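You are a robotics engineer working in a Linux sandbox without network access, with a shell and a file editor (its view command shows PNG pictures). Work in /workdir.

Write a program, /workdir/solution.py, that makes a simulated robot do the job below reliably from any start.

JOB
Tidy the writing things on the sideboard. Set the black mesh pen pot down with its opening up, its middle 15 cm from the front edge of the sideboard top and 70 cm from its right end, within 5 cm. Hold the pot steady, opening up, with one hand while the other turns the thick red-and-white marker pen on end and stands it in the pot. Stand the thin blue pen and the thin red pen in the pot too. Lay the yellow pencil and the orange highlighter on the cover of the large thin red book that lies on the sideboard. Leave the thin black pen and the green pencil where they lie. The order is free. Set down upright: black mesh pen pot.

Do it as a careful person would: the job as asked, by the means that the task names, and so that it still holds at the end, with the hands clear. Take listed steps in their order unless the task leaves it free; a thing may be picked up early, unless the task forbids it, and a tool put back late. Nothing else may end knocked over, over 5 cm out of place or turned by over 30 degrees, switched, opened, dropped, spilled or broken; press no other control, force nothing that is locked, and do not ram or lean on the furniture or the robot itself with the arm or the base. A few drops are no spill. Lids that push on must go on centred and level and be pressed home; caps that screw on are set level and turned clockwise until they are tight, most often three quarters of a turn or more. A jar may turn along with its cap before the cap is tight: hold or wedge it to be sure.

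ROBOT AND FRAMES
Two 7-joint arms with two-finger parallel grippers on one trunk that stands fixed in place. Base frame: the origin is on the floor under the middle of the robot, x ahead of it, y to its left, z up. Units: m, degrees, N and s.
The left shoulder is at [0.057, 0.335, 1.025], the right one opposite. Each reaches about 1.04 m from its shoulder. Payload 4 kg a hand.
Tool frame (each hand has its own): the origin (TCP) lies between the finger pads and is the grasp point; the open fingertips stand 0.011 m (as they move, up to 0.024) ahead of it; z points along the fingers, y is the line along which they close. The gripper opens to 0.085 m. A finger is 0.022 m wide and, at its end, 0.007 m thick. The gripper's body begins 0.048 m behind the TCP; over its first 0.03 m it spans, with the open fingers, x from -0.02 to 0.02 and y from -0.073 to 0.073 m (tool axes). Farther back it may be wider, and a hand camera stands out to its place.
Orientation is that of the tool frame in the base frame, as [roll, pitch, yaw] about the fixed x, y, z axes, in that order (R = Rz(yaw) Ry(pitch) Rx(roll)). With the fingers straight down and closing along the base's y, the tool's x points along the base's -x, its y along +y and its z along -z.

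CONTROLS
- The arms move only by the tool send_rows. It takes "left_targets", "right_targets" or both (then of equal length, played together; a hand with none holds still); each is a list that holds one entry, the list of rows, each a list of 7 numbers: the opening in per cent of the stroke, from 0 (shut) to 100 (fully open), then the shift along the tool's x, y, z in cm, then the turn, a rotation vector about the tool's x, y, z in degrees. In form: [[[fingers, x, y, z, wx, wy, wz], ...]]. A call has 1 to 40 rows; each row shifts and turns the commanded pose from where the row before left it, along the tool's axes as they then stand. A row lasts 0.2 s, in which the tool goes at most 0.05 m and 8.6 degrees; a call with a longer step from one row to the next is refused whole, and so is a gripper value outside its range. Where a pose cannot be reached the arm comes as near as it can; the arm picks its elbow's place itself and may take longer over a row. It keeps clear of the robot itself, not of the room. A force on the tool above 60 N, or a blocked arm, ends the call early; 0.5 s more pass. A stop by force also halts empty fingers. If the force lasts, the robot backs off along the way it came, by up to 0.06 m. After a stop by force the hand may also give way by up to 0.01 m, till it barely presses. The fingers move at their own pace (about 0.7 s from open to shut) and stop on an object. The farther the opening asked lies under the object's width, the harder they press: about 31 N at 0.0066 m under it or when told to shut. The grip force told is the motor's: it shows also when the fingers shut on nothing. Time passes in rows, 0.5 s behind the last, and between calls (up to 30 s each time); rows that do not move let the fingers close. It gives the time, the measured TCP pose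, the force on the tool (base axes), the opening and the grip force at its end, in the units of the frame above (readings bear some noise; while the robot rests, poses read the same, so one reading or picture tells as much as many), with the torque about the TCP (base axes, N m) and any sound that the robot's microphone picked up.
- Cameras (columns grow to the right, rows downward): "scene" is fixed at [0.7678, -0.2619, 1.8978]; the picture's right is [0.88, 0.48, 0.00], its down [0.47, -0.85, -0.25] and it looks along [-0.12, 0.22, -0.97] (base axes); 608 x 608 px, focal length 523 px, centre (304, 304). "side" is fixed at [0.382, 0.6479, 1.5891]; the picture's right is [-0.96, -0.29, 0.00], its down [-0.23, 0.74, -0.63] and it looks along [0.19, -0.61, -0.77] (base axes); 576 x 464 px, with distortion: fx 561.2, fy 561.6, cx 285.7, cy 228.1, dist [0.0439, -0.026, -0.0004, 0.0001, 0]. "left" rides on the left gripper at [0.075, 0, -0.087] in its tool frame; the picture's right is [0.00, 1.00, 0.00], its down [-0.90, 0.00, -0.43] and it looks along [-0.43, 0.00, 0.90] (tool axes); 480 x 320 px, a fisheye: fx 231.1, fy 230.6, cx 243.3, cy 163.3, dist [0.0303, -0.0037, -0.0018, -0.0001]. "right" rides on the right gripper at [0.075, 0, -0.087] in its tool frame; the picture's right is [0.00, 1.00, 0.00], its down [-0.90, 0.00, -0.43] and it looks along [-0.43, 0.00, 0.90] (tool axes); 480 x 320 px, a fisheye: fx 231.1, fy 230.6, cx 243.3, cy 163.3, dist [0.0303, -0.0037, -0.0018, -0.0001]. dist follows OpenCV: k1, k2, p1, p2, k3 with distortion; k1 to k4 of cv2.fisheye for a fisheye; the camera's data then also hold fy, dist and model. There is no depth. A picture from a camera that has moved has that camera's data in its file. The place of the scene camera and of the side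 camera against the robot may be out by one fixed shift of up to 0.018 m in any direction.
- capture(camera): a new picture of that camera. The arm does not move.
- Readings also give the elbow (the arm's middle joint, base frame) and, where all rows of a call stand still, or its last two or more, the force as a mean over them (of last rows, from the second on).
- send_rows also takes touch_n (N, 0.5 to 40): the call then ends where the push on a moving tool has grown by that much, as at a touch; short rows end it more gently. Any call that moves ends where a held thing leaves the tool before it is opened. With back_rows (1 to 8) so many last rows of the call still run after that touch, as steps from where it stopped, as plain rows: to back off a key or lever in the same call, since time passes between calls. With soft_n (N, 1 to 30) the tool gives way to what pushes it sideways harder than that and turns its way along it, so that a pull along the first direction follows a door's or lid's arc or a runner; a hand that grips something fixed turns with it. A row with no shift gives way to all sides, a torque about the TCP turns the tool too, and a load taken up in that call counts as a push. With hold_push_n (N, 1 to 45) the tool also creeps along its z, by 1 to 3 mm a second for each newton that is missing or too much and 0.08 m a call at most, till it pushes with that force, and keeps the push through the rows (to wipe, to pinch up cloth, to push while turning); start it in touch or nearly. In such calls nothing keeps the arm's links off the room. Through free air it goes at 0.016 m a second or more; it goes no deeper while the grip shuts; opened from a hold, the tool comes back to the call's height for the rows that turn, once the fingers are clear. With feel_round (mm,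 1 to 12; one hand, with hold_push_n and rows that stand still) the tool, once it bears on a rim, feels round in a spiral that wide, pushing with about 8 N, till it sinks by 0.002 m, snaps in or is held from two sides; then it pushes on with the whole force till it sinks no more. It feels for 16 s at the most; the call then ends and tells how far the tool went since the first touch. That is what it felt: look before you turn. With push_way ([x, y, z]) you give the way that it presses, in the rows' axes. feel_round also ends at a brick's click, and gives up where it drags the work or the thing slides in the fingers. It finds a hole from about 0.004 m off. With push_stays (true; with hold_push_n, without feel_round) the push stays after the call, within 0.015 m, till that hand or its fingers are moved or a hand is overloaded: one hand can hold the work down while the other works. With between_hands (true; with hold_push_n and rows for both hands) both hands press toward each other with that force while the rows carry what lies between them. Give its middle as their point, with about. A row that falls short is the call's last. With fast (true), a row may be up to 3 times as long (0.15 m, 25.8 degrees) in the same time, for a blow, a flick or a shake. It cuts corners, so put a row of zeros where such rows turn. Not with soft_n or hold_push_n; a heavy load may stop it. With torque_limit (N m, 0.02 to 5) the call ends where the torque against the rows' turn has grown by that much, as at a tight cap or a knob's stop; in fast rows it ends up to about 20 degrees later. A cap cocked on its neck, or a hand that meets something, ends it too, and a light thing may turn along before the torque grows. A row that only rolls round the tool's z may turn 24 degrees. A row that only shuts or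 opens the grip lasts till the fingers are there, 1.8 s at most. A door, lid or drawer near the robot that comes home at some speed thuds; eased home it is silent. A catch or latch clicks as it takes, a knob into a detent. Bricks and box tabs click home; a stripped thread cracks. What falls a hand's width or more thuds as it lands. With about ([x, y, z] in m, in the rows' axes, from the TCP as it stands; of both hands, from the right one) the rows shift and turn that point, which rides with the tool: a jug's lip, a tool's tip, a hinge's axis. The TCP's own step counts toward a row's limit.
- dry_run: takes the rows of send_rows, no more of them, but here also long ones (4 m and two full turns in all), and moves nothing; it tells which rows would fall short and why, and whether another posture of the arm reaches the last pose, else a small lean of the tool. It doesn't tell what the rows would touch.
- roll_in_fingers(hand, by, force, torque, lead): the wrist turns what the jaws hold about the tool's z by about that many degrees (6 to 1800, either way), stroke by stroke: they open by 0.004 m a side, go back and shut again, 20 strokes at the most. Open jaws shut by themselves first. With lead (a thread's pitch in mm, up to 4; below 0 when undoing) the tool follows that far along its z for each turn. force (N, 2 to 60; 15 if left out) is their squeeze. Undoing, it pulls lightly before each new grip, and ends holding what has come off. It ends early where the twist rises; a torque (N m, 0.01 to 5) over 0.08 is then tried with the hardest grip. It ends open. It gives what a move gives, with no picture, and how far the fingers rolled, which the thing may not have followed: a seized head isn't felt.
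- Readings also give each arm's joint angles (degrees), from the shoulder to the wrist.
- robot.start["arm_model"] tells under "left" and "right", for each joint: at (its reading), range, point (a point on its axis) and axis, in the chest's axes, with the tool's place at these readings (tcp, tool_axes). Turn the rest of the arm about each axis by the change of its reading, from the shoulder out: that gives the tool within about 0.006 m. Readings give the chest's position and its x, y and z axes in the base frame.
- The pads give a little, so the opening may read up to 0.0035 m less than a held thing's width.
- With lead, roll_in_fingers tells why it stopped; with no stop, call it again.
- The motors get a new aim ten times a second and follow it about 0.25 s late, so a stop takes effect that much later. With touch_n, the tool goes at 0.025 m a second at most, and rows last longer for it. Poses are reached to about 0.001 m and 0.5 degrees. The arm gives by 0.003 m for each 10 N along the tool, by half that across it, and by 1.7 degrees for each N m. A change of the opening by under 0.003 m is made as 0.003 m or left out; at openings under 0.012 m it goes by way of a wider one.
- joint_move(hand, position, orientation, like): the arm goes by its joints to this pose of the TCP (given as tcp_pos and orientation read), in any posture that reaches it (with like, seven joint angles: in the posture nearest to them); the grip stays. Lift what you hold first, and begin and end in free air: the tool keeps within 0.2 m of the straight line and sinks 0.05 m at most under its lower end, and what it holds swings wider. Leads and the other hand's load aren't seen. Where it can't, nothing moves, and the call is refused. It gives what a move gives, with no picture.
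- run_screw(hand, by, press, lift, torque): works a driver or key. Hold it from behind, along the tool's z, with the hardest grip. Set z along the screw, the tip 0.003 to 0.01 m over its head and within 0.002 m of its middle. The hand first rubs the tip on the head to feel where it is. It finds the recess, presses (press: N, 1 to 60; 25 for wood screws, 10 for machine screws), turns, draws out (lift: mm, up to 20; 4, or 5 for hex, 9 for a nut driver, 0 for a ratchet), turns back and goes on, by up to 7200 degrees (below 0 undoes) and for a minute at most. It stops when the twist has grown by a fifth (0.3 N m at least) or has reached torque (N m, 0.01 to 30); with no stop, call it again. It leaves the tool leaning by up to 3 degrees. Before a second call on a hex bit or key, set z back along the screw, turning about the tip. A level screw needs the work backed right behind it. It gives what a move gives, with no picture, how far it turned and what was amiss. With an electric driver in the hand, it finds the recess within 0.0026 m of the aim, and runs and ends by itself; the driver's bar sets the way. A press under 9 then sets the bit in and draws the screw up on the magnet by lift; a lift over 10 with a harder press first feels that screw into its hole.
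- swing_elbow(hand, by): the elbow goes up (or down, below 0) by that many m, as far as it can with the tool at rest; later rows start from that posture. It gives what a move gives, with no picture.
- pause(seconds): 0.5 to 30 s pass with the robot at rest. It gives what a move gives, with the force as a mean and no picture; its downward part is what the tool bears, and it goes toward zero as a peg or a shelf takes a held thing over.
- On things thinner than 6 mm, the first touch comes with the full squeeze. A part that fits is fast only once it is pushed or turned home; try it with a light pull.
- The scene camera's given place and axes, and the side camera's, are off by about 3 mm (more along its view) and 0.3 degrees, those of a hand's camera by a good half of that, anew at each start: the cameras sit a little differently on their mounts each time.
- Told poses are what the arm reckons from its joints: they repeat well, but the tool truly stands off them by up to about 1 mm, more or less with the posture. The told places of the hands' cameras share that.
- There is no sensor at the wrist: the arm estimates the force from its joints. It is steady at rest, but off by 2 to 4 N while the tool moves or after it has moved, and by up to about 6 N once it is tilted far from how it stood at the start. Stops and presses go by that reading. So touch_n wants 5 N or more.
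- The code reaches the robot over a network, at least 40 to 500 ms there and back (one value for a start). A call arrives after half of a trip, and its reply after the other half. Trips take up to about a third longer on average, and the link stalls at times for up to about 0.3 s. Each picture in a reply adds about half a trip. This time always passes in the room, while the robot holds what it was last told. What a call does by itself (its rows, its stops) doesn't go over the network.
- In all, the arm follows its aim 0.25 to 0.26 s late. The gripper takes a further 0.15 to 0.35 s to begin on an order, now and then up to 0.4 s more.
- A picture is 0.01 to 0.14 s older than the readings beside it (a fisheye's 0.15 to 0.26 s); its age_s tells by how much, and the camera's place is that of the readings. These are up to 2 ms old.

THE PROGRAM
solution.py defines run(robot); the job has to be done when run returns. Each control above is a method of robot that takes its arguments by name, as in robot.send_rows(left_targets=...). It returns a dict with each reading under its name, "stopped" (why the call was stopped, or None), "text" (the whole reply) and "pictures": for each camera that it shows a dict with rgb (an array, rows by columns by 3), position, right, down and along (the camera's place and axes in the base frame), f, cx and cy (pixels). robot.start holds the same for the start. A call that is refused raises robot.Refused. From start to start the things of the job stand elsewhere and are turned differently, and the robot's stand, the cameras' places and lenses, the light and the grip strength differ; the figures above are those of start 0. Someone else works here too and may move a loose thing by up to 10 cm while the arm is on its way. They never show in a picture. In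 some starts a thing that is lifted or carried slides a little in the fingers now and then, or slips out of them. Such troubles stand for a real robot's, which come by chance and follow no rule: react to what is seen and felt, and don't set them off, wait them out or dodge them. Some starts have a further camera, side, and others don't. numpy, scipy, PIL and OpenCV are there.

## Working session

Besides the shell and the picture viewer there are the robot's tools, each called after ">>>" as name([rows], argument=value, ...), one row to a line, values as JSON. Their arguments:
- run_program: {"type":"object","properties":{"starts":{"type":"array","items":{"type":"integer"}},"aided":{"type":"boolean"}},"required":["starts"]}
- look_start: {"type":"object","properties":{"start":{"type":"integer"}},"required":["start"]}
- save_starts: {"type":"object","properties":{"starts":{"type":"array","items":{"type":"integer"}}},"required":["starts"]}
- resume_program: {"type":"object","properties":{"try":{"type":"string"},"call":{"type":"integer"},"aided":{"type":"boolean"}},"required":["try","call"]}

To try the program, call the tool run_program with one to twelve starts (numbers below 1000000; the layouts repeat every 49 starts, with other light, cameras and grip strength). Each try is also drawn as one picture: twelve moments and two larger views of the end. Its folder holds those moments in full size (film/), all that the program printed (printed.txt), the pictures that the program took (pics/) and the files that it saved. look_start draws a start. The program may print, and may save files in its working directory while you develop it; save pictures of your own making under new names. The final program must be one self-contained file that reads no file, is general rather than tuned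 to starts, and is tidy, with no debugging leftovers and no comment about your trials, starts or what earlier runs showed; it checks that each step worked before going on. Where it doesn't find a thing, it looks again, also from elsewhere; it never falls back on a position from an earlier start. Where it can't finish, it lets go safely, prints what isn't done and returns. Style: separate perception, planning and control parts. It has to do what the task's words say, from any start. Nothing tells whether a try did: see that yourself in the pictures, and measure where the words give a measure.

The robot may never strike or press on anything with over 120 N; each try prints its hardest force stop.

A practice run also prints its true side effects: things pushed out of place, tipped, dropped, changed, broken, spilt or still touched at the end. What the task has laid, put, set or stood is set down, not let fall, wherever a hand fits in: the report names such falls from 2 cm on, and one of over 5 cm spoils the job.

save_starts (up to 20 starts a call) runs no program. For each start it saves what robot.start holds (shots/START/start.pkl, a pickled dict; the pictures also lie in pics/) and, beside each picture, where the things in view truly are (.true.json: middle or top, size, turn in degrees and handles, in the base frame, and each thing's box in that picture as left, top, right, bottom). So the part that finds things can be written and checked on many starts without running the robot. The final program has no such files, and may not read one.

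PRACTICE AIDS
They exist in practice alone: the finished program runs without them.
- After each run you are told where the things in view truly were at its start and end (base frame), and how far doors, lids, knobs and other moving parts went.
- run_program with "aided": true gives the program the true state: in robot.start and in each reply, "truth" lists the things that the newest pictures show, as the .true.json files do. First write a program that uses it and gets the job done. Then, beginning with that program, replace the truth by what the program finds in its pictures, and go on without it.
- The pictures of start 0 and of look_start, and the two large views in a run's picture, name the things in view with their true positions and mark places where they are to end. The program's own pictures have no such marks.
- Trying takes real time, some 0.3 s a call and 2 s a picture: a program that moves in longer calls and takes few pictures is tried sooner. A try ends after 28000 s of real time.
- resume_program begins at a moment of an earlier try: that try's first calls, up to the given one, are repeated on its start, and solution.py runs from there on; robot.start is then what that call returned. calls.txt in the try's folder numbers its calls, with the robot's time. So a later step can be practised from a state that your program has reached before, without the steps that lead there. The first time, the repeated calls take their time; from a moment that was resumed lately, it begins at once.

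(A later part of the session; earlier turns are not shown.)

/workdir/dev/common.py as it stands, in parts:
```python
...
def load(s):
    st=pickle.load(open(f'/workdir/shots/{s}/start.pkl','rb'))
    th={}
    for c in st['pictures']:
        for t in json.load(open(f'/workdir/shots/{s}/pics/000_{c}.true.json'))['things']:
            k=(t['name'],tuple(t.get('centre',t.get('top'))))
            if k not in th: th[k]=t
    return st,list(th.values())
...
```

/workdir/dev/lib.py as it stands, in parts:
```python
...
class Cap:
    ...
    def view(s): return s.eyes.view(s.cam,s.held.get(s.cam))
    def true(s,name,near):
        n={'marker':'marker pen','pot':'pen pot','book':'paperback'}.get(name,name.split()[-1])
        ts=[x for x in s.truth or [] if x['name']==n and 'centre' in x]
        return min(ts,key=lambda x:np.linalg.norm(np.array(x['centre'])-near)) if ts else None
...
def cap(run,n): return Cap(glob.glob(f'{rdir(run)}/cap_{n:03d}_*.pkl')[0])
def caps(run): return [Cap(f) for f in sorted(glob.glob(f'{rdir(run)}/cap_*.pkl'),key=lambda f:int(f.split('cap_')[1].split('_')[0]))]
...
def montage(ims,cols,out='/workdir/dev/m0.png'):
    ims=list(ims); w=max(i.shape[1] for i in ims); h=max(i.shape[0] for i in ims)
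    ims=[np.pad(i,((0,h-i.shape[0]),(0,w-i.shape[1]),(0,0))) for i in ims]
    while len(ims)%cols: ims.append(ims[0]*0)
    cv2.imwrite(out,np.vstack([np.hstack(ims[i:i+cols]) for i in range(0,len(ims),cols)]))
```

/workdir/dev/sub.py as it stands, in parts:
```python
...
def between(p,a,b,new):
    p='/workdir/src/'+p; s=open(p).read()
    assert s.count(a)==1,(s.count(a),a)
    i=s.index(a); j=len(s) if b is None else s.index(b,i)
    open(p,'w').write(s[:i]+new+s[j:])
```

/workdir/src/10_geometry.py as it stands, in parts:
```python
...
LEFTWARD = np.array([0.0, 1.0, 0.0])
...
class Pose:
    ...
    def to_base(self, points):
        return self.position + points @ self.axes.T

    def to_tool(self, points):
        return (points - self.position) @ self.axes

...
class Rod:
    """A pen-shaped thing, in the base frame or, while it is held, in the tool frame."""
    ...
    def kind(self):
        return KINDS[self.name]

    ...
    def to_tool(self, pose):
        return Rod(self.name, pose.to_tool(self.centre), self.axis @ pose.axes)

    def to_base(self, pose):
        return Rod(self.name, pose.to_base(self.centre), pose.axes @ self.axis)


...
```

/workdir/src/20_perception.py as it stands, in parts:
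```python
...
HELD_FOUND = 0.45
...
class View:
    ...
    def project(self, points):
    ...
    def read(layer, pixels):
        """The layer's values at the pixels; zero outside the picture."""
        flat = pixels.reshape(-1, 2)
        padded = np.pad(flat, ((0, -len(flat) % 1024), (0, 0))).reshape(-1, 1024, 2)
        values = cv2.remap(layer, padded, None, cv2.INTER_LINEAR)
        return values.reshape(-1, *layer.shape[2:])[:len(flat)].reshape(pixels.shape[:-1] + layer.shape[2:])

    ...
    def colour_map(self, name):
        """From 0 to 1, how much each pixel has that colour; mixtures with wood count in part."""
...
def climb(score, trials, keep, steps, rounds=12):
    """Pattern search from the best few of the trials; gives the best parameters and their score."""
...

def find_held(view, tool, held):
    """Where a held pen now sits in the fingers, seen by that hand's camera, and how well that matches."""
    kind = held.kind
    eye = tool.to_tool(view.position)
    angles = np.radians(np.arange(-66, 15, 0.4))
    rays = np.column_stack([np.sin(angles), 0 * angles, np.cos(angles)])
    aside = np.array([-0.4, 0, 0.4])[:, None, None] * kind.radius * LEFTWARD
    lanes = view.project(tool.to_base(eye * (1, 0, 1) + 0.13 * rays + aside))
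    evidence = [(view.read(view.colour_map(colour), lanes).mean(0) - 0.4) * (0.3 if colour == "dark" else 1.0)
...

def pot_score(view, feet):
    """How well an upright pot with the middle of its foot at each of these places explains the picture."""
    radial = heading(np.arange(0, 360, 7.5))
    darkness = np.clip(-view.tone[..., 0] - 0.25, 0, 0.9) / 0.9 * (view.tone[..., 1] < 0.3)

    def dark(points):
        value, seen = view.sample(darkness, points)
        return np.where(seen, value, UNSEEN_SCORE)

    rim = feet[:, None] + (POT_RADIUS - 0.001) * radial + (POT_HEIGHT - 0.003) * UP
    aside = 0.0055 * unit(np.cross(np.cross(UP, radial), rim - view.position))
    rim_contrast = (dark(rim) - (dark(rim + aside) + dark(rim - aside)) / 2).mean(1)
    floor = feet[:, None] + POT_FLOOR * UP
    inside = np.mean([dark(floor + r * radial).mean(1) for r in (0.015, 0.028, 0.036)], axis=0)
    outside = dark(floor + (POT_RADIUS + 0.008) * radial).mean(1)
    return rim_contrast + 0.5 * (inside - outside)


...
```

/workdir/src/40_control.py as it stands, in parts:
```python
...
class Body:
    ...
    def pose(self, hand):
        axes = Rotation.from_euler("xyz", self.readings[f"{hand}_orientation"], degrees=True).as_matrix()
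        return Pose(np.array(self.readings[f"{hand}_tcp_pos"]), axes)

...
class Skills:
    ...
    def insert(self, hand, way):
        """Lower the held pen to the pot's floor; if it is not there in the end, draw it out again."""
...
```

```bash
cd /workdir && cat dev/lib.py dev/evheld.py dev/evfalse.py dev/recorder.py dev/b.sh dev/log.sh; ls dev; ls; df -h . | tail -1
```

```text
import sys,pickle,glob,os,time; sys.path.insert(0,'/workdir/dev')
from common import load
for _f in sorted(glob.glob('/workdir/src/[0-9]*.py')): exec(compile(open(_f).read(),_f,'exec'))
np.set_printoptions(precision=3,suppress=True,linewidth=200)
_st,_=load(0)
ARMS={h:Arm(_st['arm_model'][h],_st['chest position'],_st['chest axes']) for h in HANDS}
class Cap:
    def __init__(s,f):
        s.f=f; c=s.c=pickle.load(open(f,'rb')); s.cam=c['cam']; s.truth=c['truth']; s.stack=c['stack']; w=c['world']
        s.world=World(w['front'],w['back'],w['right'],w['left'],w['pot'],w['book'] and Book(*w['book']),{n:Rod(n,*r) for n,r in w['lying'].items()},{n:Rod(n,*r) for n,r in w['standing'].items()},w['plant'])
        s.held={h:Rod(*r) for h,r in c['held'].items()}
        class R: 
            start=dict(c['state'],arm_model=_st['arm_model']); Refused=Exception
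            def capture(self,camera): return {'pictures':{camera:c['pic']}}
        s.body=Body(R()); s.eyes=Eyes(R(),s.body); s.eyes.world=s.world; s.eyes.scene_shift=c['shift']
    def view(s): return s.eyes.view(s.cam,s.held.get(s.cam))
    def true(s,name,near):
        n={'marker':'marker pen','pot':'pen pot','book':'paperback'}.get(name,name.split()[-1])
        ts=[x for x in s.truth or [] if x['name']==n and 'centre' in x]
        return min(ts,key=lambda x:np.linalg.norm(np.array(x['centre'])-near)) if ts else None
def rdir(run):
    a=str(run).split('_'); return glob.glob(f'/workdir/runs/{int(a[0]):03d}_start'+(a[1] if len(a)>1 else '*'))[0]
def cap(run,n): return Cap(glob.glob(f'{rdir(run)}/cap_{n:03d}_*.pkl')[0])
def caps(run): return [Cap(f) for f in sorted(glob.glob(f'{rdir(run)}/cap_*.pkl'),key=lambda f:int(f.split('cap_')[1].split('_')[0]))]
def draw(im,v,pts,col=(0,255,0),k=1):
    for p in v.project(pts): cv2.circle(im,(int((p[0]+.5)*k),int((p[1]+.5)*k)),1,col,-1)
def montage(ims,cols,out='/workdir/dev/m0.png'):
    ims=list(ims); w=max(i.shape[1] for i in ims); h=max(i.shape[0] for i in ims)
    ims=[np.pad(i,((0,h-i.shape[0]),(0,w-i.shape[1]),(0,0))) for i in ims]
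    while len(ims)%cols: ims.append(ims[0]*0)
    cv2.imwrite(out,np.vstack([np.hstack(ims[i:i+cols]) for i in range(0,len(ims),cols)]))
exec(open('/workdir/dev/lib.py').read())
def true_rod(c,name,near):
    t=c.true(name,near.centre)
    return t
IM=[]
for rid in sys.argv[1:]:
  for c in caps(rid):
    if not c.held: chain=None
    if c.cam not in c.held or 'look_with_load' not in c.stack: continue
    h=chain or c.held[c.cam]; tool=c.body.pose(c.cam); v=c.view()
    r,q=find_held(v,tool,h); t=c.true(h.name,h.to_base(tool).centre)
    chain=r if q>=HELD_FOUND else h
    if t is None: continue
    T=tool.to_tool(np.array(t['centre']))
    def e(r):
        d=r.axis*-np.sign(r.axis[0]); x=1000*(r.centre-T); return f"al{x@d:4.0f} ac{x@np.cross(LEFTWARD,d):4.0f}"
    n=c.f.split('cap_')[1][:3]
    if abs((r.centre-T)@r.axis)>0.0045 and 'pencil' not in h.name or r.offset_from(h)>0.004: print(rid,n,h.name[:6].ljust(6),'capdir' if h.axis[0]<0 else '      ','prior',e(h),'| found',e(r),f'q{q:.2f} dang{np.degrees(np.arcsin(np.cross(h.axis,r.axis)[1])):4.0f}  Ttilt{t["tilt"]} est{np.degrees(np.arcsin(r.to_base(tool).axis[2])):.0f}')
    if abs((r.centre-T)@r.axis)>0.006:
        im=v.rgb[...,::-1].copy(); im=cv2.resize(im,None,fx=2,fy=2)
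        for rod,col,s in ((r,(0,255,0),1),(Rod(r.name,T,r.axis),(255,255,0),-1)):
            for _,a,b in r.kind.bands: draw(im,v,tool.to_base(rod.centre+np.array([[a],[b]])*rod.axis+s*0.008*LEFTWARD+r.kind.radius*np.cross(LEFTWARD,rod.axis*-np.sign(rod.axis[0]))*-1),col,2)
        im=im[100:,380:600]; cv2.putText(im,f'{rid}:{n}',(2,14),0,0.5,(0,255,255),1); IM.append(im)
if IM: montage(IM[:14],7)
import pickle,glob,sys,numpy as np
N={'marker':'marker pen'}
for d in sorted(glob.glob('/workdir/runs/0*_start*')):
    if int(d.split('/')[-1][:3])<int(sys.argv[1]): continue
    out={}
    fs=sorted(glob.glob(d+'/cap_*.pkl'),key=lambda f:int(f.split('cap_')[1].split('_')[0]))
    cs=[pickle.load(open(f,'rb')) for f in fs]
    ref={}
    for c in cs:
        for t in c['truth'] or []:
            if 'centre' in t and t['name'] in('pen','pencil') and abs(t['yaw']+90)<0.5 and t['centre'][2]<0.81:
                top=[x for x in c['truth'] if x['name']=='sideboard top']
                if top and t['centre'][0]-top[0]['top'][0]>0.13: ref.setdefault('black pen' if t['name']=='pen' else 'green pencil',np.array(t['centre']))
    for f,c in zip(fs,cs):
        n=int(f.split('cap_')[1].split('_')[0])
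        if 'survey' in c['stack']: continue
        for name in('black pen','green pencil'):
            r=c['world']['lying'].get(name)
            if r is None: out.setdefault(name+' missing',[]).append(n)
            elif name in ref and np.linalg.norm(r[0]-ref[name])>0.025: out.setdefault(name+' at '+str(np.round(r[0],2)),[]).append(n)
    if out: print(d.split('/')[-1],{k:(v[0],v[-1],len(v)) for k,v in out.items()})


# ---------------------------------------------------------------- dev only
import pickle as _pk, time as _tm, traceback as _tb
np.set_printoptions(precision=3, suppress=True, linewidth=200)
_LOG = open('log.txt', 'w')
_S = {'n': 0, 'truth': None, 'job': None, 'calls': 0}
def _log(*a):
    j = _S['job']
    print(f"[{_S['calls']:3d} {j.skills.body.readings['time'] if j else 0:6.1f}]", *a, file=_LOG, flush=True)
def _true(name):
    t = _S['truth'] or []
    n = {'marker': 'marker pen', 'pot': 'pen pot', 'book': 'paperback'}.get(name, name.split()[-1])
    return [x for x in t if x['name'] == n and 'centre' in x]
def _err(name, c):
    ts = _true(name)
    if not ts: return ''
    t = min(ts, key=lambda x: np.linalg.norm(np.array(x['centre']) - c))
    return f"err{np.round(1000 * (c - t['centre'])).astype(int)} Tyaw{t['yaw']:.0f} Ttilt{t['tilt']}"
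class _Rec:
    def __init__(s, r): s.r = r; s.start = r.start; s.Refused = r.Refused
    def __getattr__(s, k):
        f = getattr(s.r, k)
        def g(**kw):
            try: out = f(**kw)
            except s.Refused as e:
                _log('REFUSED', k, e); raise
            _S['calls'] += 1
            j = _S['job']
            if k == 'capture':
                c = kw['camera']; _S['truth'] = out.get('truth')
                st = {a: b for a, b in j.skills.body.readings.items() if a not in ('pictures', 'arm_model')}
                w = j.world; rod = lambda r: (r.centre, r.axis)
                wd = dict(front=w.front, back=w.back, right=w.right, left=w.left, pot=w.pot, plant=w.plant,
                          book=w.book and rod(w.book), lying={n: rod(r) for n, r in w.lying.items()},
                          standing={n: rod(r) for n, r in w.standing.items()})
                _pk.dump(dict(pic=out['pictures'][c], cam=c, state=st, truth=out.get('truth'), world=wd, shift=j.skills.eyes.scene_shift,
                              held={h: (r.name, *rod(r)) for h, r in j.skills.held.items()}, stack=[x.name for x in _tb.extract_stack()]),
                         open(f"cap_{_S['calls']:03d}_{c}.pkl", 'wb'))
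                _log('capture', c)
            elif k == 'dry_run':
                if 'fall short' in out['text']: _log('DRY', out['text'][:200])
            else:
                h = kw.get('hand') or ('left' if 'left_targets' in kw else 'right')
                n = len(kw[h + '_targets'][0]) if k == 'send_rows' else k
                _log(h[0], n, kw.get('touch_n', ''), np.array(out[h + '_tcp_pos']), 'w', out[h + '_width'], 'F', out[h + '_wrist_force'],
                     'q', np.round(out[h + '_joint angles']).astype(int), (out['stopped'] or '')[:110], *[l for l in out['text'].split('\n') if 'sound' in l.lower() or 'hear' in l.lower()])
            return out
        return g
def _wrap(cls, name, show=None):
    f = getattr(cls, name)
    def g(self, *a, **k):
        _log('>', name, *[x for x in a if isinstance(x, (str, float))], show(*a) if show else '')
        t = _tm.process_time()
        try: return f(self, *a, **k)
        except Setback as e:
            _log('< SETBACK', name, e); raise
    setattr(cls, name, g)
for _n in ('survey', 'inspect', 'pick', 'lay', 'stand', 'hold_pot', 'release_pot', 'put_down', 'insert'): _wrap(Skills, _n)
_wrap(Skills, 'grasp', lambda h, g: f"cost {g.cost:.1f} open {g.opening:.3f} held {g.held.centre} {g.held.axis} roll {np.degrees(np.arcsin(g.pose.axes[2,1])):.0f}")
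for _n in ('lay_on_book', 'shift_aside', 'stand_pen', 'stand_marker', 'place_pot'): _wrap(Job, _n)
def _wrapf(name, show):
    f = globals()[name]
    def g(*a, **k):
        out = f(*a, **k); s = show(out, *a)
        if s: _log('   ', name, s)
        return out
    globals()[name] = g
def _rod(r): return 'none' if r is None else f"{r.name} {r.centre} b{bearing(r.axis):.0f} d{np.degrees(np.arcsin(r.axis[2])):.0f} {_err(r.name, r.centre)}"
_wrapf('find_lying', lambda o, v, w, n, *a: f"{n} q{o[1]:.2f} " + (f"seen{v.share_seen(o[0].points(15)):.1f} " + _rod(o[0]) if o[1] > 0.2 else ''))
_wrapf('find_standing', lambda o, *a: f"q{o[1]:.2f} " + _rod(o[0]))
_wrapf('find_held', lambda o, v, t, h: f"q{o[1]:.2f} moved {1000 * o[0].offset_from(h):.0f} " + _rod(o[0].to_base(t)) + ' prior ' + _err(h.name, h.to_base(t).centre))
_wrapf('find_pot', lambda o, *a: f"q{o[1]:.2f} {o[0]} " + ('' if o[0] is None else _err('pot', o[0] + 0.049 * UP)))
_wrapf('find_book', lambda o, v, w: None if o is w.book else f"{o.centre} b{bearing(o.axis):.0f} {_err('book', o.centre)}")
_wrapf('find_edge', lambda o, *a: f"{a[2]} {o}")
_wrapf('camera_shift', lambda o, *a: f"{o}")
_wrap_feel = Body.feel
def _feel(self, *a):
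    out = _wrap_feel(self, *a); _log(f'    feel short {1000 * out:.1f}'); return out
Body.feel = _feel
_J = Job.__init__
def _init(self, robot): _J(self, robot); _S['job'] = self
Job.__init__ = _init
_run = run
MOST_STEPS = 18
def run(robot):
    t = _tm.process_time()
    try: _run(_Rec(robot))
    except Exception:
        _log(_tb.format_exc()); print(_tb.format_exc()[-900:])
    w = _S['job'].world
    print(f"cpu {_tm.process_time() - t:.0f} calls {_S['calls']} goal {w.pot_goal[:2]} depth {w.back - w.front:.3f} len {w.left - w.right:.3f}")
#!/bin/bash
# b.sh run : anomalies of all starts of a run
for d in /workdir/runs/$(printf %03d $1)_start*; do s=${d##*start}
python - $d/log.txt $s <<'Q'
import re,sys
out=[];last=''
for l in open(sys.argv[1]):
    n=re.match(r'\[ *(\d+)',l); n=n[1] if n else ''
    m=re.search(r'> (grasp|lay|insert|hold_pot) (\w)',l)
    if m: last=m[1]
    m=re.search(r'> grasp (\w).*cost (\S+)',l)
    if m and float(m[2])>3.5: out.append(f'{n}:cost{m[2]}')
    m=re.search(r'feel short (\S+)',l)
    if m and not -4.5<float(m[1])<5: out.append(f'{n}:{last}{m[1]}')
    m=re.search(r'SETBACK (\w+) (.*)',l)
    if m and not any(o.startswith(n+':SB') for o in out): out.append(f'{n}:SB {m[1]} '+('SLIP' if 'left the tool' in m[2] else m[2][:60]))
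    if re.search('REFUSED|DRY|Error',l): out.append(n+':'+l[13:90].strip())
    if re.search(r'\] [lr] .* 9 \[.*stopped',l): out.append(n+':GUARD')
    if re.search(r'> (inspect|shift_aside)',l) and 'inspect' in l: out.append(n+':insp')
    if re.search(r'(?i)thud|clatter|sound',l): out.append(n+':'+l.strip()[-50:])
print(sys.argv[2],' | '.join(out))
Q
done
#!/bin/bash
# log.sh run from to : compact log
f=$(ls -d /workdir/runs/$(printf %03d ${1%%_*})_start${1#*_})/log.txt
grep -v "find_pot q-\?0.[012]\|q0.00\|find_lying \(black\|green\)" $f | awk -F'[][ ]+' -v a=${2:-0} -v b=${3:-9999} '$2>=a && $2<=b' | sed -e 's/^\[ *\([0-9]*\) *[0-9.]*\]/\1/' -e 's/stopped in row \([0-9]*\) ([a-z]* hand): the force on the tool changed.*/TOUCH\1/' -e 's/  */ /g' -e 's/find_lying \([a-z ]*\) \(q[0-9.]* seen[0-9.]*\) [a-z ]*/L \1 \2 /' | cut -c1-170
a.txt
b.sh
b.txt
brief.sh
build.sh
common.py
ends.py
evblack.py
events.py
evfalse.py
evglobal.py
evheld.py
evlying.py
evstand.py
evsurvey.py
explib.py
f1.txt
f2.txt
f3.txt
fake.py
iktest.py
lib.py
lint.py
log.sh
m0.png
m1.png
m2.png
m3.png
m4.png
masktest.py
mont.py
o0.png
o1.png
plantest.py
potstats.py
prof.py
ptest.py
recorder.py
show.py
sub.py
survey_only.py
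tmp.py
v.png
__pycache__
dev
pics
runs
shots
solution.py
src
start0
/dev/vda        252G  4.3G   77G   6% /
```

```bash
cd /workdir && export OMP_NUM_THREADS=1 && dev/log.sh 15_181 70 112; cat dev/show.py dev/sub.py; python dev/show.py 15_181 3 84 89 94 99 2>&1 | tail -3; ls runs/015_start181 | head -60
```

```text
70 l 8 5 [0.578 0.07 0.885] w 0.0796 F [-1.3, -0.6, 0.2] q [-10 53 -11 108 -91 58 159] TOUCH3
70 feel short 13.9
71 capture left
71 find_pot q0.60 [0.579 0.07 0.8 ] err[1 0 0] Tyaw-109 Ttilt0
71 L marker q0.54 seen0.6 [ 0.516 -0.044 0.808] b-1 d0 err[-2 -4 -1] Tyaw0 Ttilt0
72 l 1 [0.578 0.071 0.885] w 0.0852 F [-0.9, 0.1, 0.0] q [-10 53 -11 107 -90 59 158] 
73 l 2 9 [0.579 0.071 0.871] w 0.0852 F [-1.1, -0.1, 0.4] q [-10 55 -11 107 -91 59 160] 
74 l 1 [0.578 0.071 0.871] w 0.0796 F [-1.7, -1.3, 0.7] q [-10 55 -11 107 -91 59 160] 
75 > pick right marker 
76 r 36 [ 0.437 -0.033 0.905] w 0.0331 F [-0.1, -0.3, 1.0] q [ 19 31 -40 105 48 50 92] 
77 capture right
77 find_pot q0.32 [0.573 0.073 0.8 ] err[-5 3 0] Tyaw-109 Ttilt0
77 L marker q0.91 seen1.0 [ 0.515 -0.04 0.808] b-0 d0 err[-3 0 -1] Tyaw0 Ttilt0
79 r 3 [ 0.434 -0.039 0.907] w 0.0331 F [0.2, 0.1, 0.8] q [ 17 30 -41 107 47 49 95] 
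80 r 3 9 [ 0.45 -0.039 0.858] w 0.0331 F [-0.8, -1.4, -0.3] q [ 19 36 -37 108 55 43 89] 
81 capture right
81 L marker q0.79 seen1.0 [ 0.516 -0.041 0.808] b-0 d0 err[-2 -1 -1] Tyaw0 Ttilt0
81 > grasp right cost 0.0 open 0.033 held [-0.047 0. 0.033] [-0.951 0. 0.309] roll 0
82 r 2 9 [ 0.456 -0.039 0.836] w 0.0331 F [-0.3, -0.9, 0.4] q [ 20 38 -35 109 58 41 86] 
83 r 7 5 [ 0.461 -0.038 0.825] w 0.0331 F [-2.0, 0.2, 1.9] q [ 20 39 -34 109 60 40 85] TOUCH7
83 feel short -0.2
84 r 1 [ 0.462 -0.04 0.825] w 0.0331 F [-2.1, 0.1, 1.1] q [ 20 39 -34 109 60 39 85] 
85 r 1 [ 0.461 -0.04 0.826] w 0.0168 F [-0.7, -1.8, 1.5] q [ 20 39 -34 109 60 39 85] 
86 r 5 [ 0.447 -0.039 0.865] w 0.0168 F [-0.2, -1.1, 1.8] q [ 19 35 -38 108 54 44 89] 
86 > stand right 
88 r 26 [0.562 0.042 1.046] w 0.0168 F [0.0, -0.7, -0.1] q [ 19 26 -22 83 4 43 10] 
89 capture right
89 find_pot q0.34 [0.579 0.071 0.8 ] err[1 1 0] Tyaw-109 Ttilt0
89 find_held q0.30 moved 2 marker [0.546 0.024 0.993] b-132 d-49 err[-19 -23 22] Tyaw-132 Ttilt80 prior err[-19 -23 23] Tyaw-132 Ttilt80
91 r 3 [0.561 0.041 1.045] w 0.0168 F [0.9, -0.2, 0.6] q [ 19 26 -22 82 4 44 10] 
93 r 8 [0.602 0.086 1.044] w 0.0168 F [-1.2, -0.1, 0.2] q [ 7 30 -34 104 1 -8 18] 
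94 capture right
94 find_held q0.31 moved 3 marker [0.606 0.091 0.987] b-131 d-79 err[-23 -28 5] Tyaw48 Ttilt110 prior err[-24 -29 5] Tyaw48 Ttilt110
96 r 3 [0.602 0.087 1.046] w 0.0168 F [-0.5, -0.3, 0.2] q [ 7 30 -34 104 1 -7 18] 
96 > insert right 
97 r 10 9 [0.588 0.072 0.955] w 0.0168 F [1.2, 0.2, 1.9] q [ 8 39 -32 113 4 -25 20] 
98 r 16 5 [0.583 0.065 0.911] w 0.0168 F [1.1, -1.2, 3.0] q [ 8 44 -31 116 6 -32 21] 
98 feel short -18.9
99 capture right
99 find_held q0.41 moved 64 marker [0.605 0.09 0.855] b49 d-71 err[-35 -37 -51] Tyaw45 Ttilt177 prior err[-54 -58 -52] Tyaw45 Ttilt177
100 r 1 [0.582 0.065 0.909] w 0.0316 F [-0.1, 0.8, 0.0] q [ 8 44 -31 116 6 -32 21] 
101 r 15 [0.562 0.043 1.045] w 0.0316 F [0.1, -0.7, 0.4] q [ 17 27 -25 82 7 44 8] 
102 capture right
102 find_pot q0.50 [0.578 0.07 0.8 ] err[0 0 0] Tyaw-109 Ttilt0
102 < SETBACK stand the marker is not seen in the pot
102 < SETBACK stand_marker the marker is not seen in the pot
103 r 15 [ 0.339 -0.35 1.1 ] w 0.0316 F [-0.8, -0.5, 1.0] q [ -7 -5 -2 101 0 83 5] 
104 r 1 [ 0.339 -0.35 1.1 ] w 0.0404 F [-0.8, -0.8, 1.0] q [ -6 -5 -2 101 0 83 5] 
104 > release_pot 
105 l 1 [0.578 0.07 0.871] w 0.0852 F [-1.3, -1.0, 0.8] q [-10 55 -11 107 -91 59 160] 
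106 l 11 [0.555 0.157 0.919] w 0.0852 F [-1.0, -0.5, -0.5] q [-20 47 -8 109 -80 66 154] 
107 capture left
107 find_pot q1.02 [0.579 0.071 0.8 ] err[1 1 0] Tyaw-109 Ttilt0
107 L red pen q0.32 seen1.0 [0.701 0.087 0.805] b-145 d0 err[-84 117 0] Tyaw-90 Ttilt0
108 l 23 [0.341 0.35 1.101] w 0.0852 F [-0.1, -1.1, -0.1] q [-23 -4 -17 100 -1 84 6] 
109 l 1 [0.341 0.35 1.1 ] w 0.0404 F [-0.2, -1.1, 0.0] q [-23 -4 -17 100 -1 84 6] 
110 capture scene
110 find_pot q0.77 [0.58 0.072 0.8 ] err[2 2 0] Tyaw-109 Ttilt0
110 L marker q0.99 seen1.0 [0.698 0.078 0.808] b47 d0 err[ 3 0 -1] Tyaw46 Ttilt144
110 L blue pen q0.82 seen1.0 [0.508 0.352 0.805] b-0 d0 err[0 2 0] Tyaw0 Ttilt0
110 L red pen q0.72 seen1.0 [0.535 0.3 0.805] b-7 d0 err[1 3 0] Tyaw-7 Ttilt0
110 L yellow pencil q0.70 seen1.0 [ 0.629 -0.329 0.826] b-44 d0 err[-2 3 0] Tyaw136 Ttilt0
110 L highlighter q0.83 seen1.0 [ 0.634 -0.409 0.831] b168 d0 err[3 0 1] Tyaw168 Ttilt0
110 > stand_marker marker 4.2 
111 > hold_pot right 
112 r 21 [ 0.532 -0.011 0.918] w 0.0852 F [0.7, 0.7, 1.6] q [ 36 47 34 129 -128 83 157] 
# show.py run cols n...
exec(open('/workdir/dev/lib.py').read())
ims=[]
for n in sys.argv[3:]:
    r=sys.argv[1]
    if ':' in n: r,n=n.split(':')
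    c=cap(r,int(n)); im=c.c['pic']['rgb'][...,::-1].copy()
    if c.cam=='scene':
        v=c.view(); g=plane_grid((c.world.front-.03,-0.55),(c.world.front+0.45,0.55),0.81,0.0016)[::-1,::-1]
        im=v.read(im,v.project(g)); im=cv2.resize(im,(480,int(im.shape[0]*480/im.shape[1])),interpolation=cv2.INTER_AREA)
    cv2.putText(im,f'{r}:{n}',(5,18),0,0.6,(0,255,0),1); ims.append(im)
montage(ims,int(sys.argv[2]))
def sub(p,*pairs):
    p='/workdir/src/'+p; s=open(p).read()
    for a,b in zip(pairs[::2],pairs[1::2]):
        assert s.count(a)==1,(p,s.count(a),a)
        s=s.replace(a,b)
    open(p,'w').write(s)
def between(p,a,b,new):
    p='/workdir/src/'+p; s=open(p).read()
    assert s.count(a)==1,(s.count(a),a)
    i=s.index(a); j=len(s) if b is None else s.index(b,i)
    open(p,'w').write(s[:i]+new+s[j:])
    c=cap(r,int(n)); im=c.c['pic']['rgb'][...,::-1].copy()
  File "<string>", line 23, in cap
IndexError: list index out of range
calls.txt
cap_004_left.pkl
cap_007_right.pkl
cap_009_scene.pkl
cap_010_scene.pkl
cap_013_right.pkl
cap_017_right.pkl
cap_025_right.pkl
cap_031_right.pkl
cap_034_scene.pkl
cap_037_right.pkl
cap_041_right.pkl
cap_049_right.pkl
cap_055_right.pkl
cap_058_scene.pkl
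cap_061_left.pkl
cap_065_left.pkl
cap_071_left.pkl
cap_077_right.pkl
cap_081_right.pkl
cap_089_right.pkl
cap_094_right.pkl
cap_099_right.pkl
cap_102_right.pkl
cap_107_left.pkl
cap_110_scene.pkl
cap_113_right.pkl
cap_117_right.pkl
cap_120_right.pkl
cap_123_left.pkl
cap_127_left.pkl
cap_135_left.pkl
cap_140_left.pkl
cap_145_left.pkl
cap_148_left.pkl
cap_154_right.pkl
cap_158_scene.pkl
cap_161_left.pkl
cap_165_left.pkl
cap_173_left.pkl
cap_178_left.pkl
cap_183_left.pkl
cap_186_left.pkl
cap_189_scene.pkl
cap_192_left.pkl
cap_196_left.pkl
cap_204_left.pkl
cap_209_left.pkl
cap_214_left.pkl
cap_217_left.pkl
cap_220_scene.pkl
cap_222_left.pkl
cap_225_right.pkl
film
film.png
log.txt
pics
printed.txt
solution.py
```

```bash
cd /workdir && export OMP_NUM_THREADS=1 && python dev/show.py 15_181 3 81 89 94 99 135 140 2>&1 | tail -3
```

```text
(no output)
```

View /workdir/dev/m0.png

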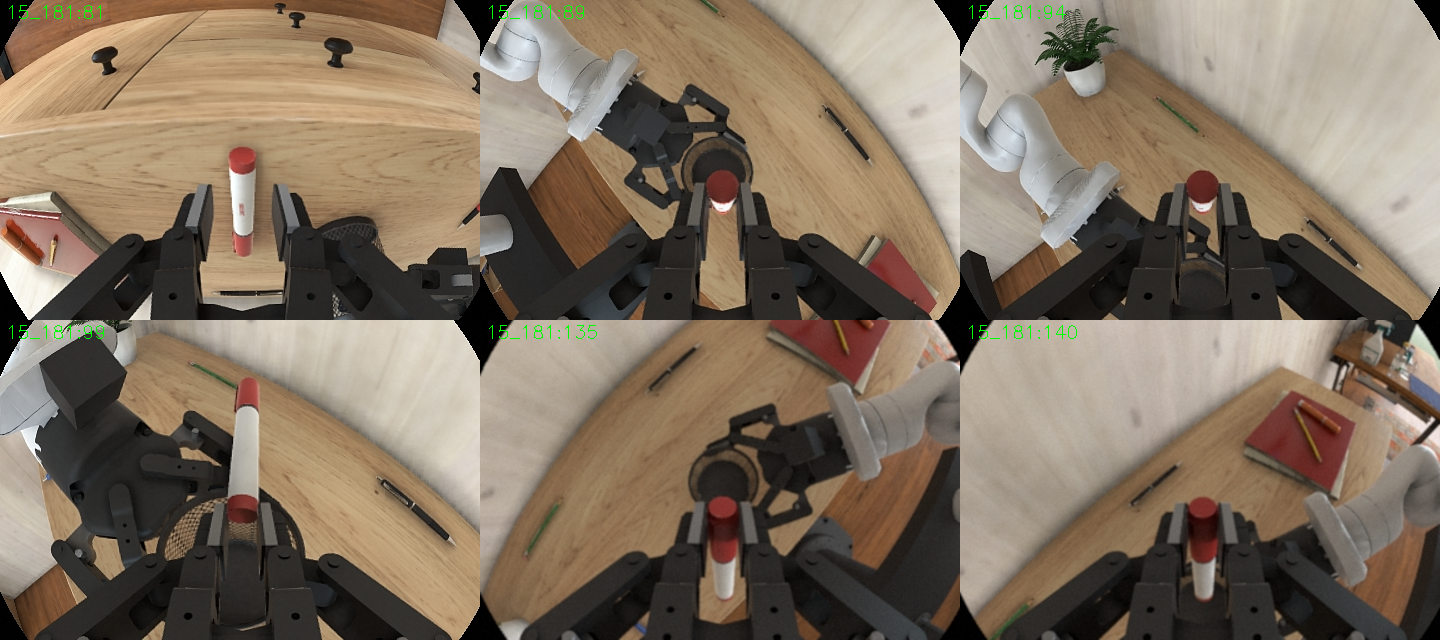

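```bash
cd /workdir && export OMP_NUM_THREADS=1 && cat > dev/tmp.py <<'E'
exec(open('/workdir/dev/lib.py').read())
for n in (89,94,99,135):
    c=cap('15_181',n); h=c.held[c.cam]; tool=c.body.pose(c.cam); v=c.view()
    t=c.true('marker',h.centre); T=tool.to_tool(np.array(t['centre']))
    print(n,'held',h.centre,h.axis,'T',T,t)
    eye=tool.to_tool(v.position); print('eye',eye)
    angles=np.radians(np.arange(-66,25,0.4)); rays=np.column_stack([np.sin(angles),0*angles,np.cos(angles)])
    aside=np.array([-0.4,0,0.4])[:,None,None]*h.kind.radius*LEFTWARD
    lanes=v.project(tool.to_base(eye*(1,0,1)+0.13*rays+aside))
    for col in('white','red'):
        print(col,''.join(str(min(9,int(x*10))) for x in v.read(v.colour_map(col),lanes).mean(0)))
    print('rows',lanes[1,::20,1])
E
python dev/tmp.py
```

```text
89 held [-0.047  0.     0.033] [-0.951  0.     0.309] T [-0.033 -0.001  0.068] {'name': 'marker pen', 'centre': [0.565, 0.047, 0.971], 'size': [0.135, 0.02, 0.018], 'yaw': -132.0, 'tilt': 80, 'foot_top_z': [0.902, 1.039]}
eye [ 0.074  0.001 -0.087]
white 000000000000000000000000000000000000000000000000000000000000000000000000378730000000000000000000000000000000000000000000000000000000000000000000000000000000000000000000000000000000000000000000000000000000000000000000000000000000
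red 000000000000000000000000000000000000000000000000000000000000000000000011000005778899999999999998300000000000000000000000000000000000000000000000000000000000000000000000000000000000000000000000000000000000000000000000000000000000
rows [327.785 294.533 261.657 229.097 196.76  164.541 132.327 100.005  67.468  34.624   1.406 -32.204]
94 held [-0.047  0.     0.033] [-0.951  0.     0.309] T [-0.032 -0.002  0.068] {'name': 'marker pen', 'centre': [0.629, 0.119, 0.982], 'size': [0.135, 0.02, 0.018], 'yaw': 48.0, 'tilt': 110, 'foot_top_z': [0.915, 1.048]}
eye [ 0.075  0.    -0.088]
white 000000000000000000000000000000000000000000000000000000000000000000000000178860000000000000000000000000000000000000000000000000000000000001123467889999999999999999999999999999999999999999999899989888888800000000000000000000000000
red 000000000000000000000000000000000000000000000000000000000000000000000011000003888999999999999999500000000000000000000000000000000000000000000000000000000000000000000000000000000000000000000000000000000000000000000000000000000000
rows [328.145 294.886 262.005 229.439 197.099 164.878 132.664 100.344  67.811  34.972   1.76  -31.845]
99 held [-0.047  0.     0.033] [-0.951  0.     0.309] T [0.038 0.001 0.076] {'name': 'marker pen', 'centre': [0.64, 0.127, 0.906], 'size': [0.135, 0.02, 0.018], 'yaw': 45.0, 'tilt': 177, 'foot_top_z': [0.895, 0.917]}
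eye [ 0.074  0.    -0.088]
white 000000000000000000000000000000000000000000000000000000000000000000000000000000000000000000000007888888999999999999999999999999999999999999999988866650000000000000000000000000134567888889999999999999999700000000000000000000000000
red 000000000000000000000000000000000000000000000000000000000000000000000000000002554332248999999810000000000000000000000000000000000000000000000000000000377766666666555320000000000000000000000000000000000000000000000000000000000000
rows [327.847 294.591 261.713 229.149 196.81  164.588 132.373 100.05   67.514  34.67    1.454 -32.155]
135 held [-0.047  0.     0.035] [ 0.951  0.    -0.309] T [-0.053 -0.     0.036] {'name': 'marker pen', 'centre': [0.53, 0.125, 0.989], 'size': [0.135, 0.02, 0.018], 'yaw': -47.0, 'tilt': 106, 'foot_top_z': [0.93, 1.049]}
eye [ 0.075 -0.001 -0.086]
white 000000000000000000000000000000247888888889888889999730000000000000000000000000000000000000000000000000000000000000000000000000000000000000000000000000000000000000000000000000000000000000000000000000000000000000000000000000000000
red 000000000000000000000000000000000000000000000000000005899999999999643111122455678899999999996100000000000000000000000000000000000000000000000000000000000000000000000000000000000000000000000000000000000000000000000000000000000000
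rows [327.897 294.641 261.762 229.199 196.861 164.641 132.427 100.106  67.572  34.731   1.517 -32.09 ]
```

```bash
cd /workdir && export OMP_NUM_THREADS=1 && cat > dev/heldset.py <<'E'
# collects all look_with_load caps with truth -> dev/heldset.pkl
exec(open('/workdir/dev/lib.py').read())
out=[]
for d in sorted(glob.glob('/workdir/runs/0*_start*')):
    r=int(d.split('/')[-1][:3])
    if r<8: continue
    rid=f"{r}_{d.split('start')[1]}"
    first=None
    try: cs=caps(rid)
    except Exception as e: print(rid,e); continue
    for c in cs:
        if not c.held: first=None
        if c.cam not in c.held or 'look_with_load' not in c.stack: continue
        h=c.held[c.cam]; first=first or h; tool=c.body.pose(c.cam)
        t=c.true(h.name,h.to_base(tool).centre)
        if t is None: continue
        T=tool.to_tool(np.array(t['centre'])); n=int(c.f.split('cap_')[1][:3])
        out.append((rid,n,h.name,first.centre,first.axis,T))
        d_=first.axis*-np.sign(first.axis[0]); x=1000*(T-first.centre)
        al,ac=x@d_,x@np.cross(LEFTWARD,d_)
        if np.hypot(al,ac)>9: print(rid,n,h.name,f'al{al:.0f} ac{ac:.0f} y{x[1]:.0f}','insert' if 'insert' in c.stack else '', 'tilt',t['tilt'])
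pickle.dump(out,open('/workdir/dev/heldset.pkl','wb')); print(len(out))
E
python dev/heldset.py
```

```text
10_11 25 yellow pencil al9 ac2 y0  tilt 3
10_24 50 highlighter al-28 ac-2 y-1  tilt 0
13_166 25 yellow pencil al10 ac1 y-0  tilt 1
14_186 25 yellow pencil al9 ac-0 y1  tilt 3
15_181 89 marker al-3 ac38 y-1  tilt 80
15_181 94 marker al-3 ac38 y-2  tilt 110
15_181 99 marker al-68 ac67 y1 insert tilt 177
647
```

```bash
cd /workdir && export OMP_NUM_THREADS=1 && cp -r src dev/src_bak1 && cat > dev/tmp.py <<'E'
import sys; sys.path.insert(0,'/workdir/dev')
from sub import *
between('20_perception.py','def find_held(','def pot_score(','''def find_held(view, tool, held):
    """Where a held pen now sits in the fingers, seen by that hand's camera, and how well that matches.

    The pen can only slide and pivot in the plane between the pads, which the camera sees as one line.
    """
    kind = held.kind
    eye = tool.to_tool(view.position)
    angles = np.radians(np.arange(-66, 15, 0.4))
    rays = np.column_stack([np.sin(angles), 0 * angles, np.cos(angles)])
    aside = np.array([-0.4, 0, 0.4, -2.5, 2.5])[:, None, None] * kind.radius * LEFTWARD
    lanes = view.project(tool.to_base(eye * (1, 0, 1) + 0.13 * rays + aside))
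    matching, evidence = [], []
    for colour, _, _ in kind.bands:
        values = view.read(view.colour_map(colour), lanes)
        matching.append(values[:3].mean(0))
        gain = matching[-1] - 0.4
        evidence.append(np.where(gain > 0, gain * (1 - values[3:].min(0)), gain) * (0.3 if colour == "dark" else 1.0))
    across = np.cross(LEFTWARD, held.axis)
    grip = held.centre - (held.centre @ held.axis) * held.axis

    def poses(p):
        twist = np.radians(p[:, 2:])
        axes = np.cos(twist) * held.axis + np.sin(twist) * across
        return grip + p[:, 1:2] * across + (held.centre @ held.axis + p[:, :1]) * axes, axes

    def covered(p):
        """For each band, the rays that meet it on its side or on the pen's end."""
        centres, axes = poses(p)
        normals = np.cross(LEFTWARD, axes)
        height = ((eye - centres) * normals).sum(1, keepdims=True)
        depths = [(side * np.sign(height) * kind.radius - height) / (normals @ rays.T + 1e-9) for side in (1, -1)]
        near, far = (((eye - centres) * axes).sum(1, keepdims=True) + depth * (axes @ rays.T) for depth in depths)
        half = kind.length / 2
        hit = (depths[0] > 0) & (np.minimum(near, far) < half) & (np.maximum(near, far) > -half)
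        along = np.clip(near, 0.002 - half, half - 0.002)
        return [hit & (along > start) & (along < end) for _, start, end in kind.bands]

    def score(p):
        change = np.abs(p / (0.004, 0.0015, 2.2)).sum(1)
        return sum(inside @ value for inside, value in zip(covered(p), evidence)) - np.minimum(change, 5 + change / 5)

    trials = list(itertools.product(np.arange(-0.03, 0.031, 0.003), (-0.004, 0, 0.004), np.arange(-120, 121, 3.0)))
    best, _ = climb(score, trials, 8, (0.0015, 0.001, 1.5), 6)
    centres, axes = poses(best[None])
    values = np.concatenate([value[inside[0]] for inside, value in zip(covered(best[None]), matching)])
    return Rod(held.name, centres[0], axes[0]), float(values.sum() / max(len(values), 12))


''')
E
python dev/tmp.py && cat > dev/evheld2.py <<'E'
exec(open('/workdir/dev/lib.py').read())
S=pickle.load(open('/workdir/dev/heldset.pkl','rb'))
old={}
src=open('/workdir/dev/src_bak1/20_perception.py').read(); i=src.index('def find_held'); j=src.index('def pot_score')
exec(src[i:j].replace('def find_held','def find_held_old'))
R={};chain=None;last=None
t0=time.process_time()
for rid,n,name,c0,a0,T in S:
    key=(rid,name,tuple(c0))
    if key!=last: chain=Rod(name,c0,a0); chain_o=chain; last=key
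    c=cap(rid,n); tool=c.body.pose(c.cam); v=c.view()
    r,q=find_held(v,tool,chain); ro,qo=find_held_old(v,tool,chain_o)
    if q>=HELD_FOUND: chain=r
    if qo>=0.45: chain_o=ro
    d=a0*-np.sign(a0[0])
    def e(r): x=1000*(r.centre-T); return x@d,x@np.cross(LEFTWARD,d)
    st='in' if 'insert' in c.stack else 'out'
    R.setdefault((name,st),[]).append((q,*e(r),*e(ro)))
    if q<0.5 or np.hypot(*e(r))>(12 if 'pencil' in name else 7): print(rid,n,name,st,f'q{q:.2f} old{qo:.2f}',np.round(e(r)),np.round(e(ro)),'dang',round(np.degrees(np.arctan2(np.cross(a0,r.axis)[1],a0@r.axis))))
for k,v in sorted(R.items()):
    v=np.array(v); print(k,len(v),'q',np.percentile(v[:,0],[0,5,50]),'rms new',np.sqrt((v[:,1:3]**2).mean(0)),'old',np.sqrt((v[:,3:5]**2).mean(0)))
print(time.process_time()-t0)
E
python dev/evheld2.py
```

```text
8_0 201 red pen in q0.47 old0.43 [-4.  0.] [-4.  0.] dang 0
10_11 174 red pen out q0.54 old0.54 [-7. -0.] [-7. -0.] dang 0
10_11 177 red pen out q0.29 old0.30 [-7. -0.] [-7. -0.] dang 0
10_11 182 red pen out q0.40 old0.39 [-6. -0.] [-6. -0.] dang 0
10_11 187 red pen in q0.43 old0.27 [19. 24.] [-7.  2.] dang 18
10_24 161 red pen in q0.44 old0.40 [-5.  1.] [-5.  1.] dang 1
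11_56 181 red pen out q0.30 old0.31 [-2.  2.] [-2.  2.] dang 1
11_56 186 red pen out q0.33 old0.34 [-7.  1.] [-7.  1.] dang 0
11_56 191 red pen in q0.38 old0.31 [-6.  1.] [-7.  1.] dang 1
11_58 126 blue pen out q0.46 old0.31 [21. 11.] [-5.  0.] dang 9
11_58 131 blue pen out q0.47 old0.31 [21. 10.] [-5. -1.] dang 9
11_58 136 blue pen in q0.30 old0.22 [21. 11.] [-5. -0.] dang 9
11_65 158 red pen out q0.60 old0.59 [-8. -2.] [-8. -2.] dang 0
11_65 161 red pen out q0.57 old0.56 [-7. -2.] [-7. -2.] dang 1
11_71 31 yellow pencil out q0.47 old0.47 [-6.  1.] [-6.  1.] dang 0
11_91 158 red pen out q0.30 old0.32 [-7.  0.] [-7.  0.] dang 0
11_91 161 red pen out q0.36 old0.38 [-7. -0.] [-7. -0.] dang 0
11_91 166 red pen out q0.43 old0.39 [-6. -1.] [-6. -1.] dang 0
11_91 171 red pen in q0.48 old0.42 [ 3. -0.] [ 3. -0.] dang 0
12_108 135 blue pen out q0.36 old0.37 [-7. -0.] [-7. -0.] dang 0
12_108 140 blue pen out q0.31 old0.30 [-7. -1.] [-7. -1.] dang 0
12_108 145 blue pen in q0.07 old0.26 [-18.  32.] [-7. -0.] dang 38
12_113 150 red pen out q0.49 old0.47 [-6.  0.] [-6.  0.] dang 0
12_113 160 red pen in q0.49 old0.43 [-6. -0.] [-6. -0.] dang 0
13_147 163 red pen in q0.43 old0.37 [-4.  1.] [-4.  1.] dang 0
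13_167 169 red pen in q0.46 old0.40 [-1. -1.] [-1. -1.] dang 0
13_168 169 red pen in q0.49 old0.45 [-5.  0.] [-5.  0.] dang 0
13_170 156 red pen out q0.49 old0.48 [-4. -0.] [-4. -0.] dang 0
13_170 161 red pen out q0.48 old0.47 [-3. -0.] [-3. -0.] dang 0
13_170 166 red pen in q0.36 old0.30 [-3. -1.] [-3. -1.] dang 0
13_172 124 blue pen out q0.47 old0.41 [-4. -0.] [-4. -0.] dang 0
13_175 132 blue pen out q0.56 old0.51 [-7. -2.] [-7. -2.] dang 0
13_175 138 blue pen in q0.49 old0.45 [-7. -1.] [-7. -1.] dang 0
13_177 71 highlighter out q0.47 old0.47 [1. 0.] [1. 0.] dang 0
13_180 156 red pen out q0.37 old0.37 [-5. -1.] [-5. -1.] dang 0
13_180 161 red pen out q0.41 old0.40 [-4. -0.] [-4. -0.] dang 0
13_180 166 red pen in q0.40 old0.34 [-3.  0.] [-3.  0.] dang 0
14_187 122 blue pen out q0.47 old0.46 [-5. -0.] [-5. -0.] dang 1
14_187 127 blue pen out q0.48 old0.44 [-4. -0.] [-4. -0.] dang 1
14_192 129 blue pen in q0.45 old0.35 [-3.  0.] [-1.  1.] dang 0
14_192 150 red pen out q0.29 old0.28 [-3. -1.] [-3. -1.] dang 0
14_192 155 red pen out q0.34 old0.32 [-4. -0.] [-4. -0.] dang 0
14_192 160 red pen in q0.38 old0.34 [-4.  0.] [-4.  0.] dang 0
14_194 31 yellow pencil out q0.46 old0.46 [-6. -1.] [-6. -1.] dang 0
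15_181 99 marker in q0.79 old0.41 [-4. -8.] [ 60. -39.] dang 96
15_91 201 red pen out q0.36 old0.38 [-6. -0.] [-6. -0.] dang 0
15_91 206 red pen out q0.31 old0.32 [-7. -0.] [-7. -0.] dang 0
15_91 211 red pen in q0.37 old0.31 [-6.  1.] [-6.  1.] dang 0
('blue pen', 'in') 54 q [0.068 0.478 0.705] rms new [4.683 4.695] old [2.856 0.808]
('blue pen', 'out') 113 q [0.308 0.479 0.845] rms new [4.124 1.709] old [3.052 0.926]
('highlighter', 'out') 65 q [0.467 0.574 0.684] rms new [2.099 1.562] old [2.079 1.522]
('marker', 'in') 55 q [0.579 0.73  0.828] rms new [2.549 1.515] old [8.472 5.424]
('marker', 'out') 116 q [0.571 0.636 0.81 ] rms new [2.685 1.029] old [2.589 4.919]
('red pen', 'in') 54 q [0.36  0.378 0.621] rms new [4.124 3.338] old [3.481 0.793]
('red pen', 'out') 136 q [0.285 0.355 0.788] rms new [3.485 0.744] old [3.523 0.774]
('yellow pencil', 'out') 54 q [0.465 0.553 0.729] rms new [5.78  0.759] old [5.78  0.759]
25.698954859
```

```bash
cd /workdir && export OMP_NUM_THREADS=1 && cat > dev/tmp.py <<'E'
exec(open('/workdir/dev/lib.py').read())
ims=[]
for a in sys.argv[1:]:
    r,n=a.split(':'); c=cap(r,int(n)); im=c.c['pic']['rgb'][...,::-1][130:320,200:290].copy()
    im=cv2.resize(im,None,fx=2.5,fy=2.5,interpolation=cv2.INTER_CUBIC); cv2.putText(im,a,(2,14),0,0.5,(0,255,0),1); ims.append(im)
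    h=c.held[c.cam]; tool=c.body.pose(c.cam); v=c.view(); eye=tool.to_tool(v.position)
    angles=np.radians(np.arange(-60,-20,0.4)); rays=np.column_stack([np.sin(angles),0*angles,np.cos(angles)])
    aside=np.array([-0.4,0,0.4])[:,None,None]*h.kind.radius*LEFTWARD
    lanes=v.project(tool.to_base(eye*(1,0,1)+0.13*rays+aside))
    print(a,h.centre,h.axis)
    for col,_,_ in h.kind.bands: print(col.ljust(6),''.join(str(min(9,int(x*10))) for x in v.read(v.colour_map(col),lanes).mean(0)))
montage(ims,7)
E
python dev/tmp.py 10_11:177 10_11:187 11_58:126 11_58:136 12_108:145 14_192:150 15_91:206 11_56:181 13_180:156 11_91:158 12_108:135 13_177:71 15_181:173 15_181:204
```

```text
10_11:177 [-0.044  0.     0.034] [-0.965  0.     0.262]
red    0000000000000000000000000000012333333332234444555555555310000000000000000000000000000000000000000000
dark   0000000000000000000000223333100000000000000000000000000000000000000000001465410149999999987422234420
10_11:187 [-0.044  0.     0.034] [-0.965  0.     0.262]
red    0000000000000144422200000000000000112200023445555555442000000000000101110000000000000000000000000000
dark   1124799999789420000001336699999986400333220000000000000000000000000000000045310000000000000000000000
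11_58:126 [-0.044  0.     0.028] [-0.985 -0.     0.174]
blue   0000000000000000000000034444454555532244555555444332210000000000000000112100000000000000000000000000
dark   9620000000000344554555310000000000000000000000000112334678888898777654331000000000059999996321110013
11_58:136 [-0.044  0.     0.028] [-0.985 -0.     0.174]
blue   0000000000000000000000123333333322100022222222222211000000000000000001223210000000000000000000000000
dark   9999999999999999999643000000000000000013311111122222356888888988867643112346931100000000000000000000
12_108:145 [-0.043  0.     0.036] [-0.951 -0.     0.309]
blue   0000000000000000000000000000001232332220002233333433321000000000000002431000000000000000000000000000
dark   9300000000000136799999999999985211000000001100111222235689899999863120024776300000000000000000000000
14_192:150 [-0.043 -0.     0.036] [-0.951 -0.     0.309]
red    0000000000000000000000000000013555555564133333333232210000000000000013454200000000000000000000000000
dark   0000000000000000000001345566300000000000000000000111112323554333444000000002444323699999976310000001
15_91:206 [-0.043  0.     0.036] [-0.951 -0.     0.309]
red    0000000000000000000000000000000234444444312455565655554410000000000000122100000000000000000000000000
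dark   9999999999999851000000023333454321000000012100000000000000000000000000000012344000000000000000000000
11_56:181 [-0.043 -0.     0.036] [-0.951 -0.     0.309]
red    0000000000000000000000000000000133444444443234555444444432000000000000134542100000000000000000000000
dark   9999700000000000000000012333333000000000000000000000000012222333432223200000026996456688763211111000
13_180:156 [-0.042 -0.     0.036] [-0.951  0.     0.309]
red    0000000000000000000000000000002444455555103555555555554211000000000134578420000000023320000000000000
dark   0000000000000000000001344444510000000000000000000000001011000000000120000000035530003666899999998643
11_91:158 [-0.043 -0.     0.036] [-0.951 -0.     0.309]
red    0000000000000000000000000000000233444455301455555555555431000000000001233210000000000000002200000000
dark   9960000000000000000000023333320000000000000000000000000000000000000000000024787211399999620000000000
12_108:135 [-0.043  0.     0.036] [-0.951 -0.     0.309]
blue   0000000000000000000000000000002344444555245566566666666521000000000003322100000000000000000000000000
dark   9300000000000000000000023333330000000000000001112111100012334543332110021233520159999973211110012562
13_177:71 [0.    0.    0.022] [-0.707  0.    -0.707]
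orange 0134444555555555555555555554444444443332220000000000000000000000000000124678876666666666666668999999
white  0000000000000000000000000000000000000000000000000000000000000000000000000000000000000000000000000000
15_181:173 [-0.043  0.     0.036] [ 0.951 -0.    -0.309]
blue   0000000000000000000014566667788866889999999995300000000000000000000000000000001100100000000000000000
dark   2000000000000000000000000000000000000000000001579999999999999999987877776766643466479999999999999986
15_181:204 [-0.043  0.     0.036] [ 0.951  0.    -0.309]
red    0000000000000000000004666667778866899999999994100000000000000000000000000000000000000000000000000000
dark   0000000000000000000000000000000000000000000000499999999999999999987777777764320022233333455675432212
```

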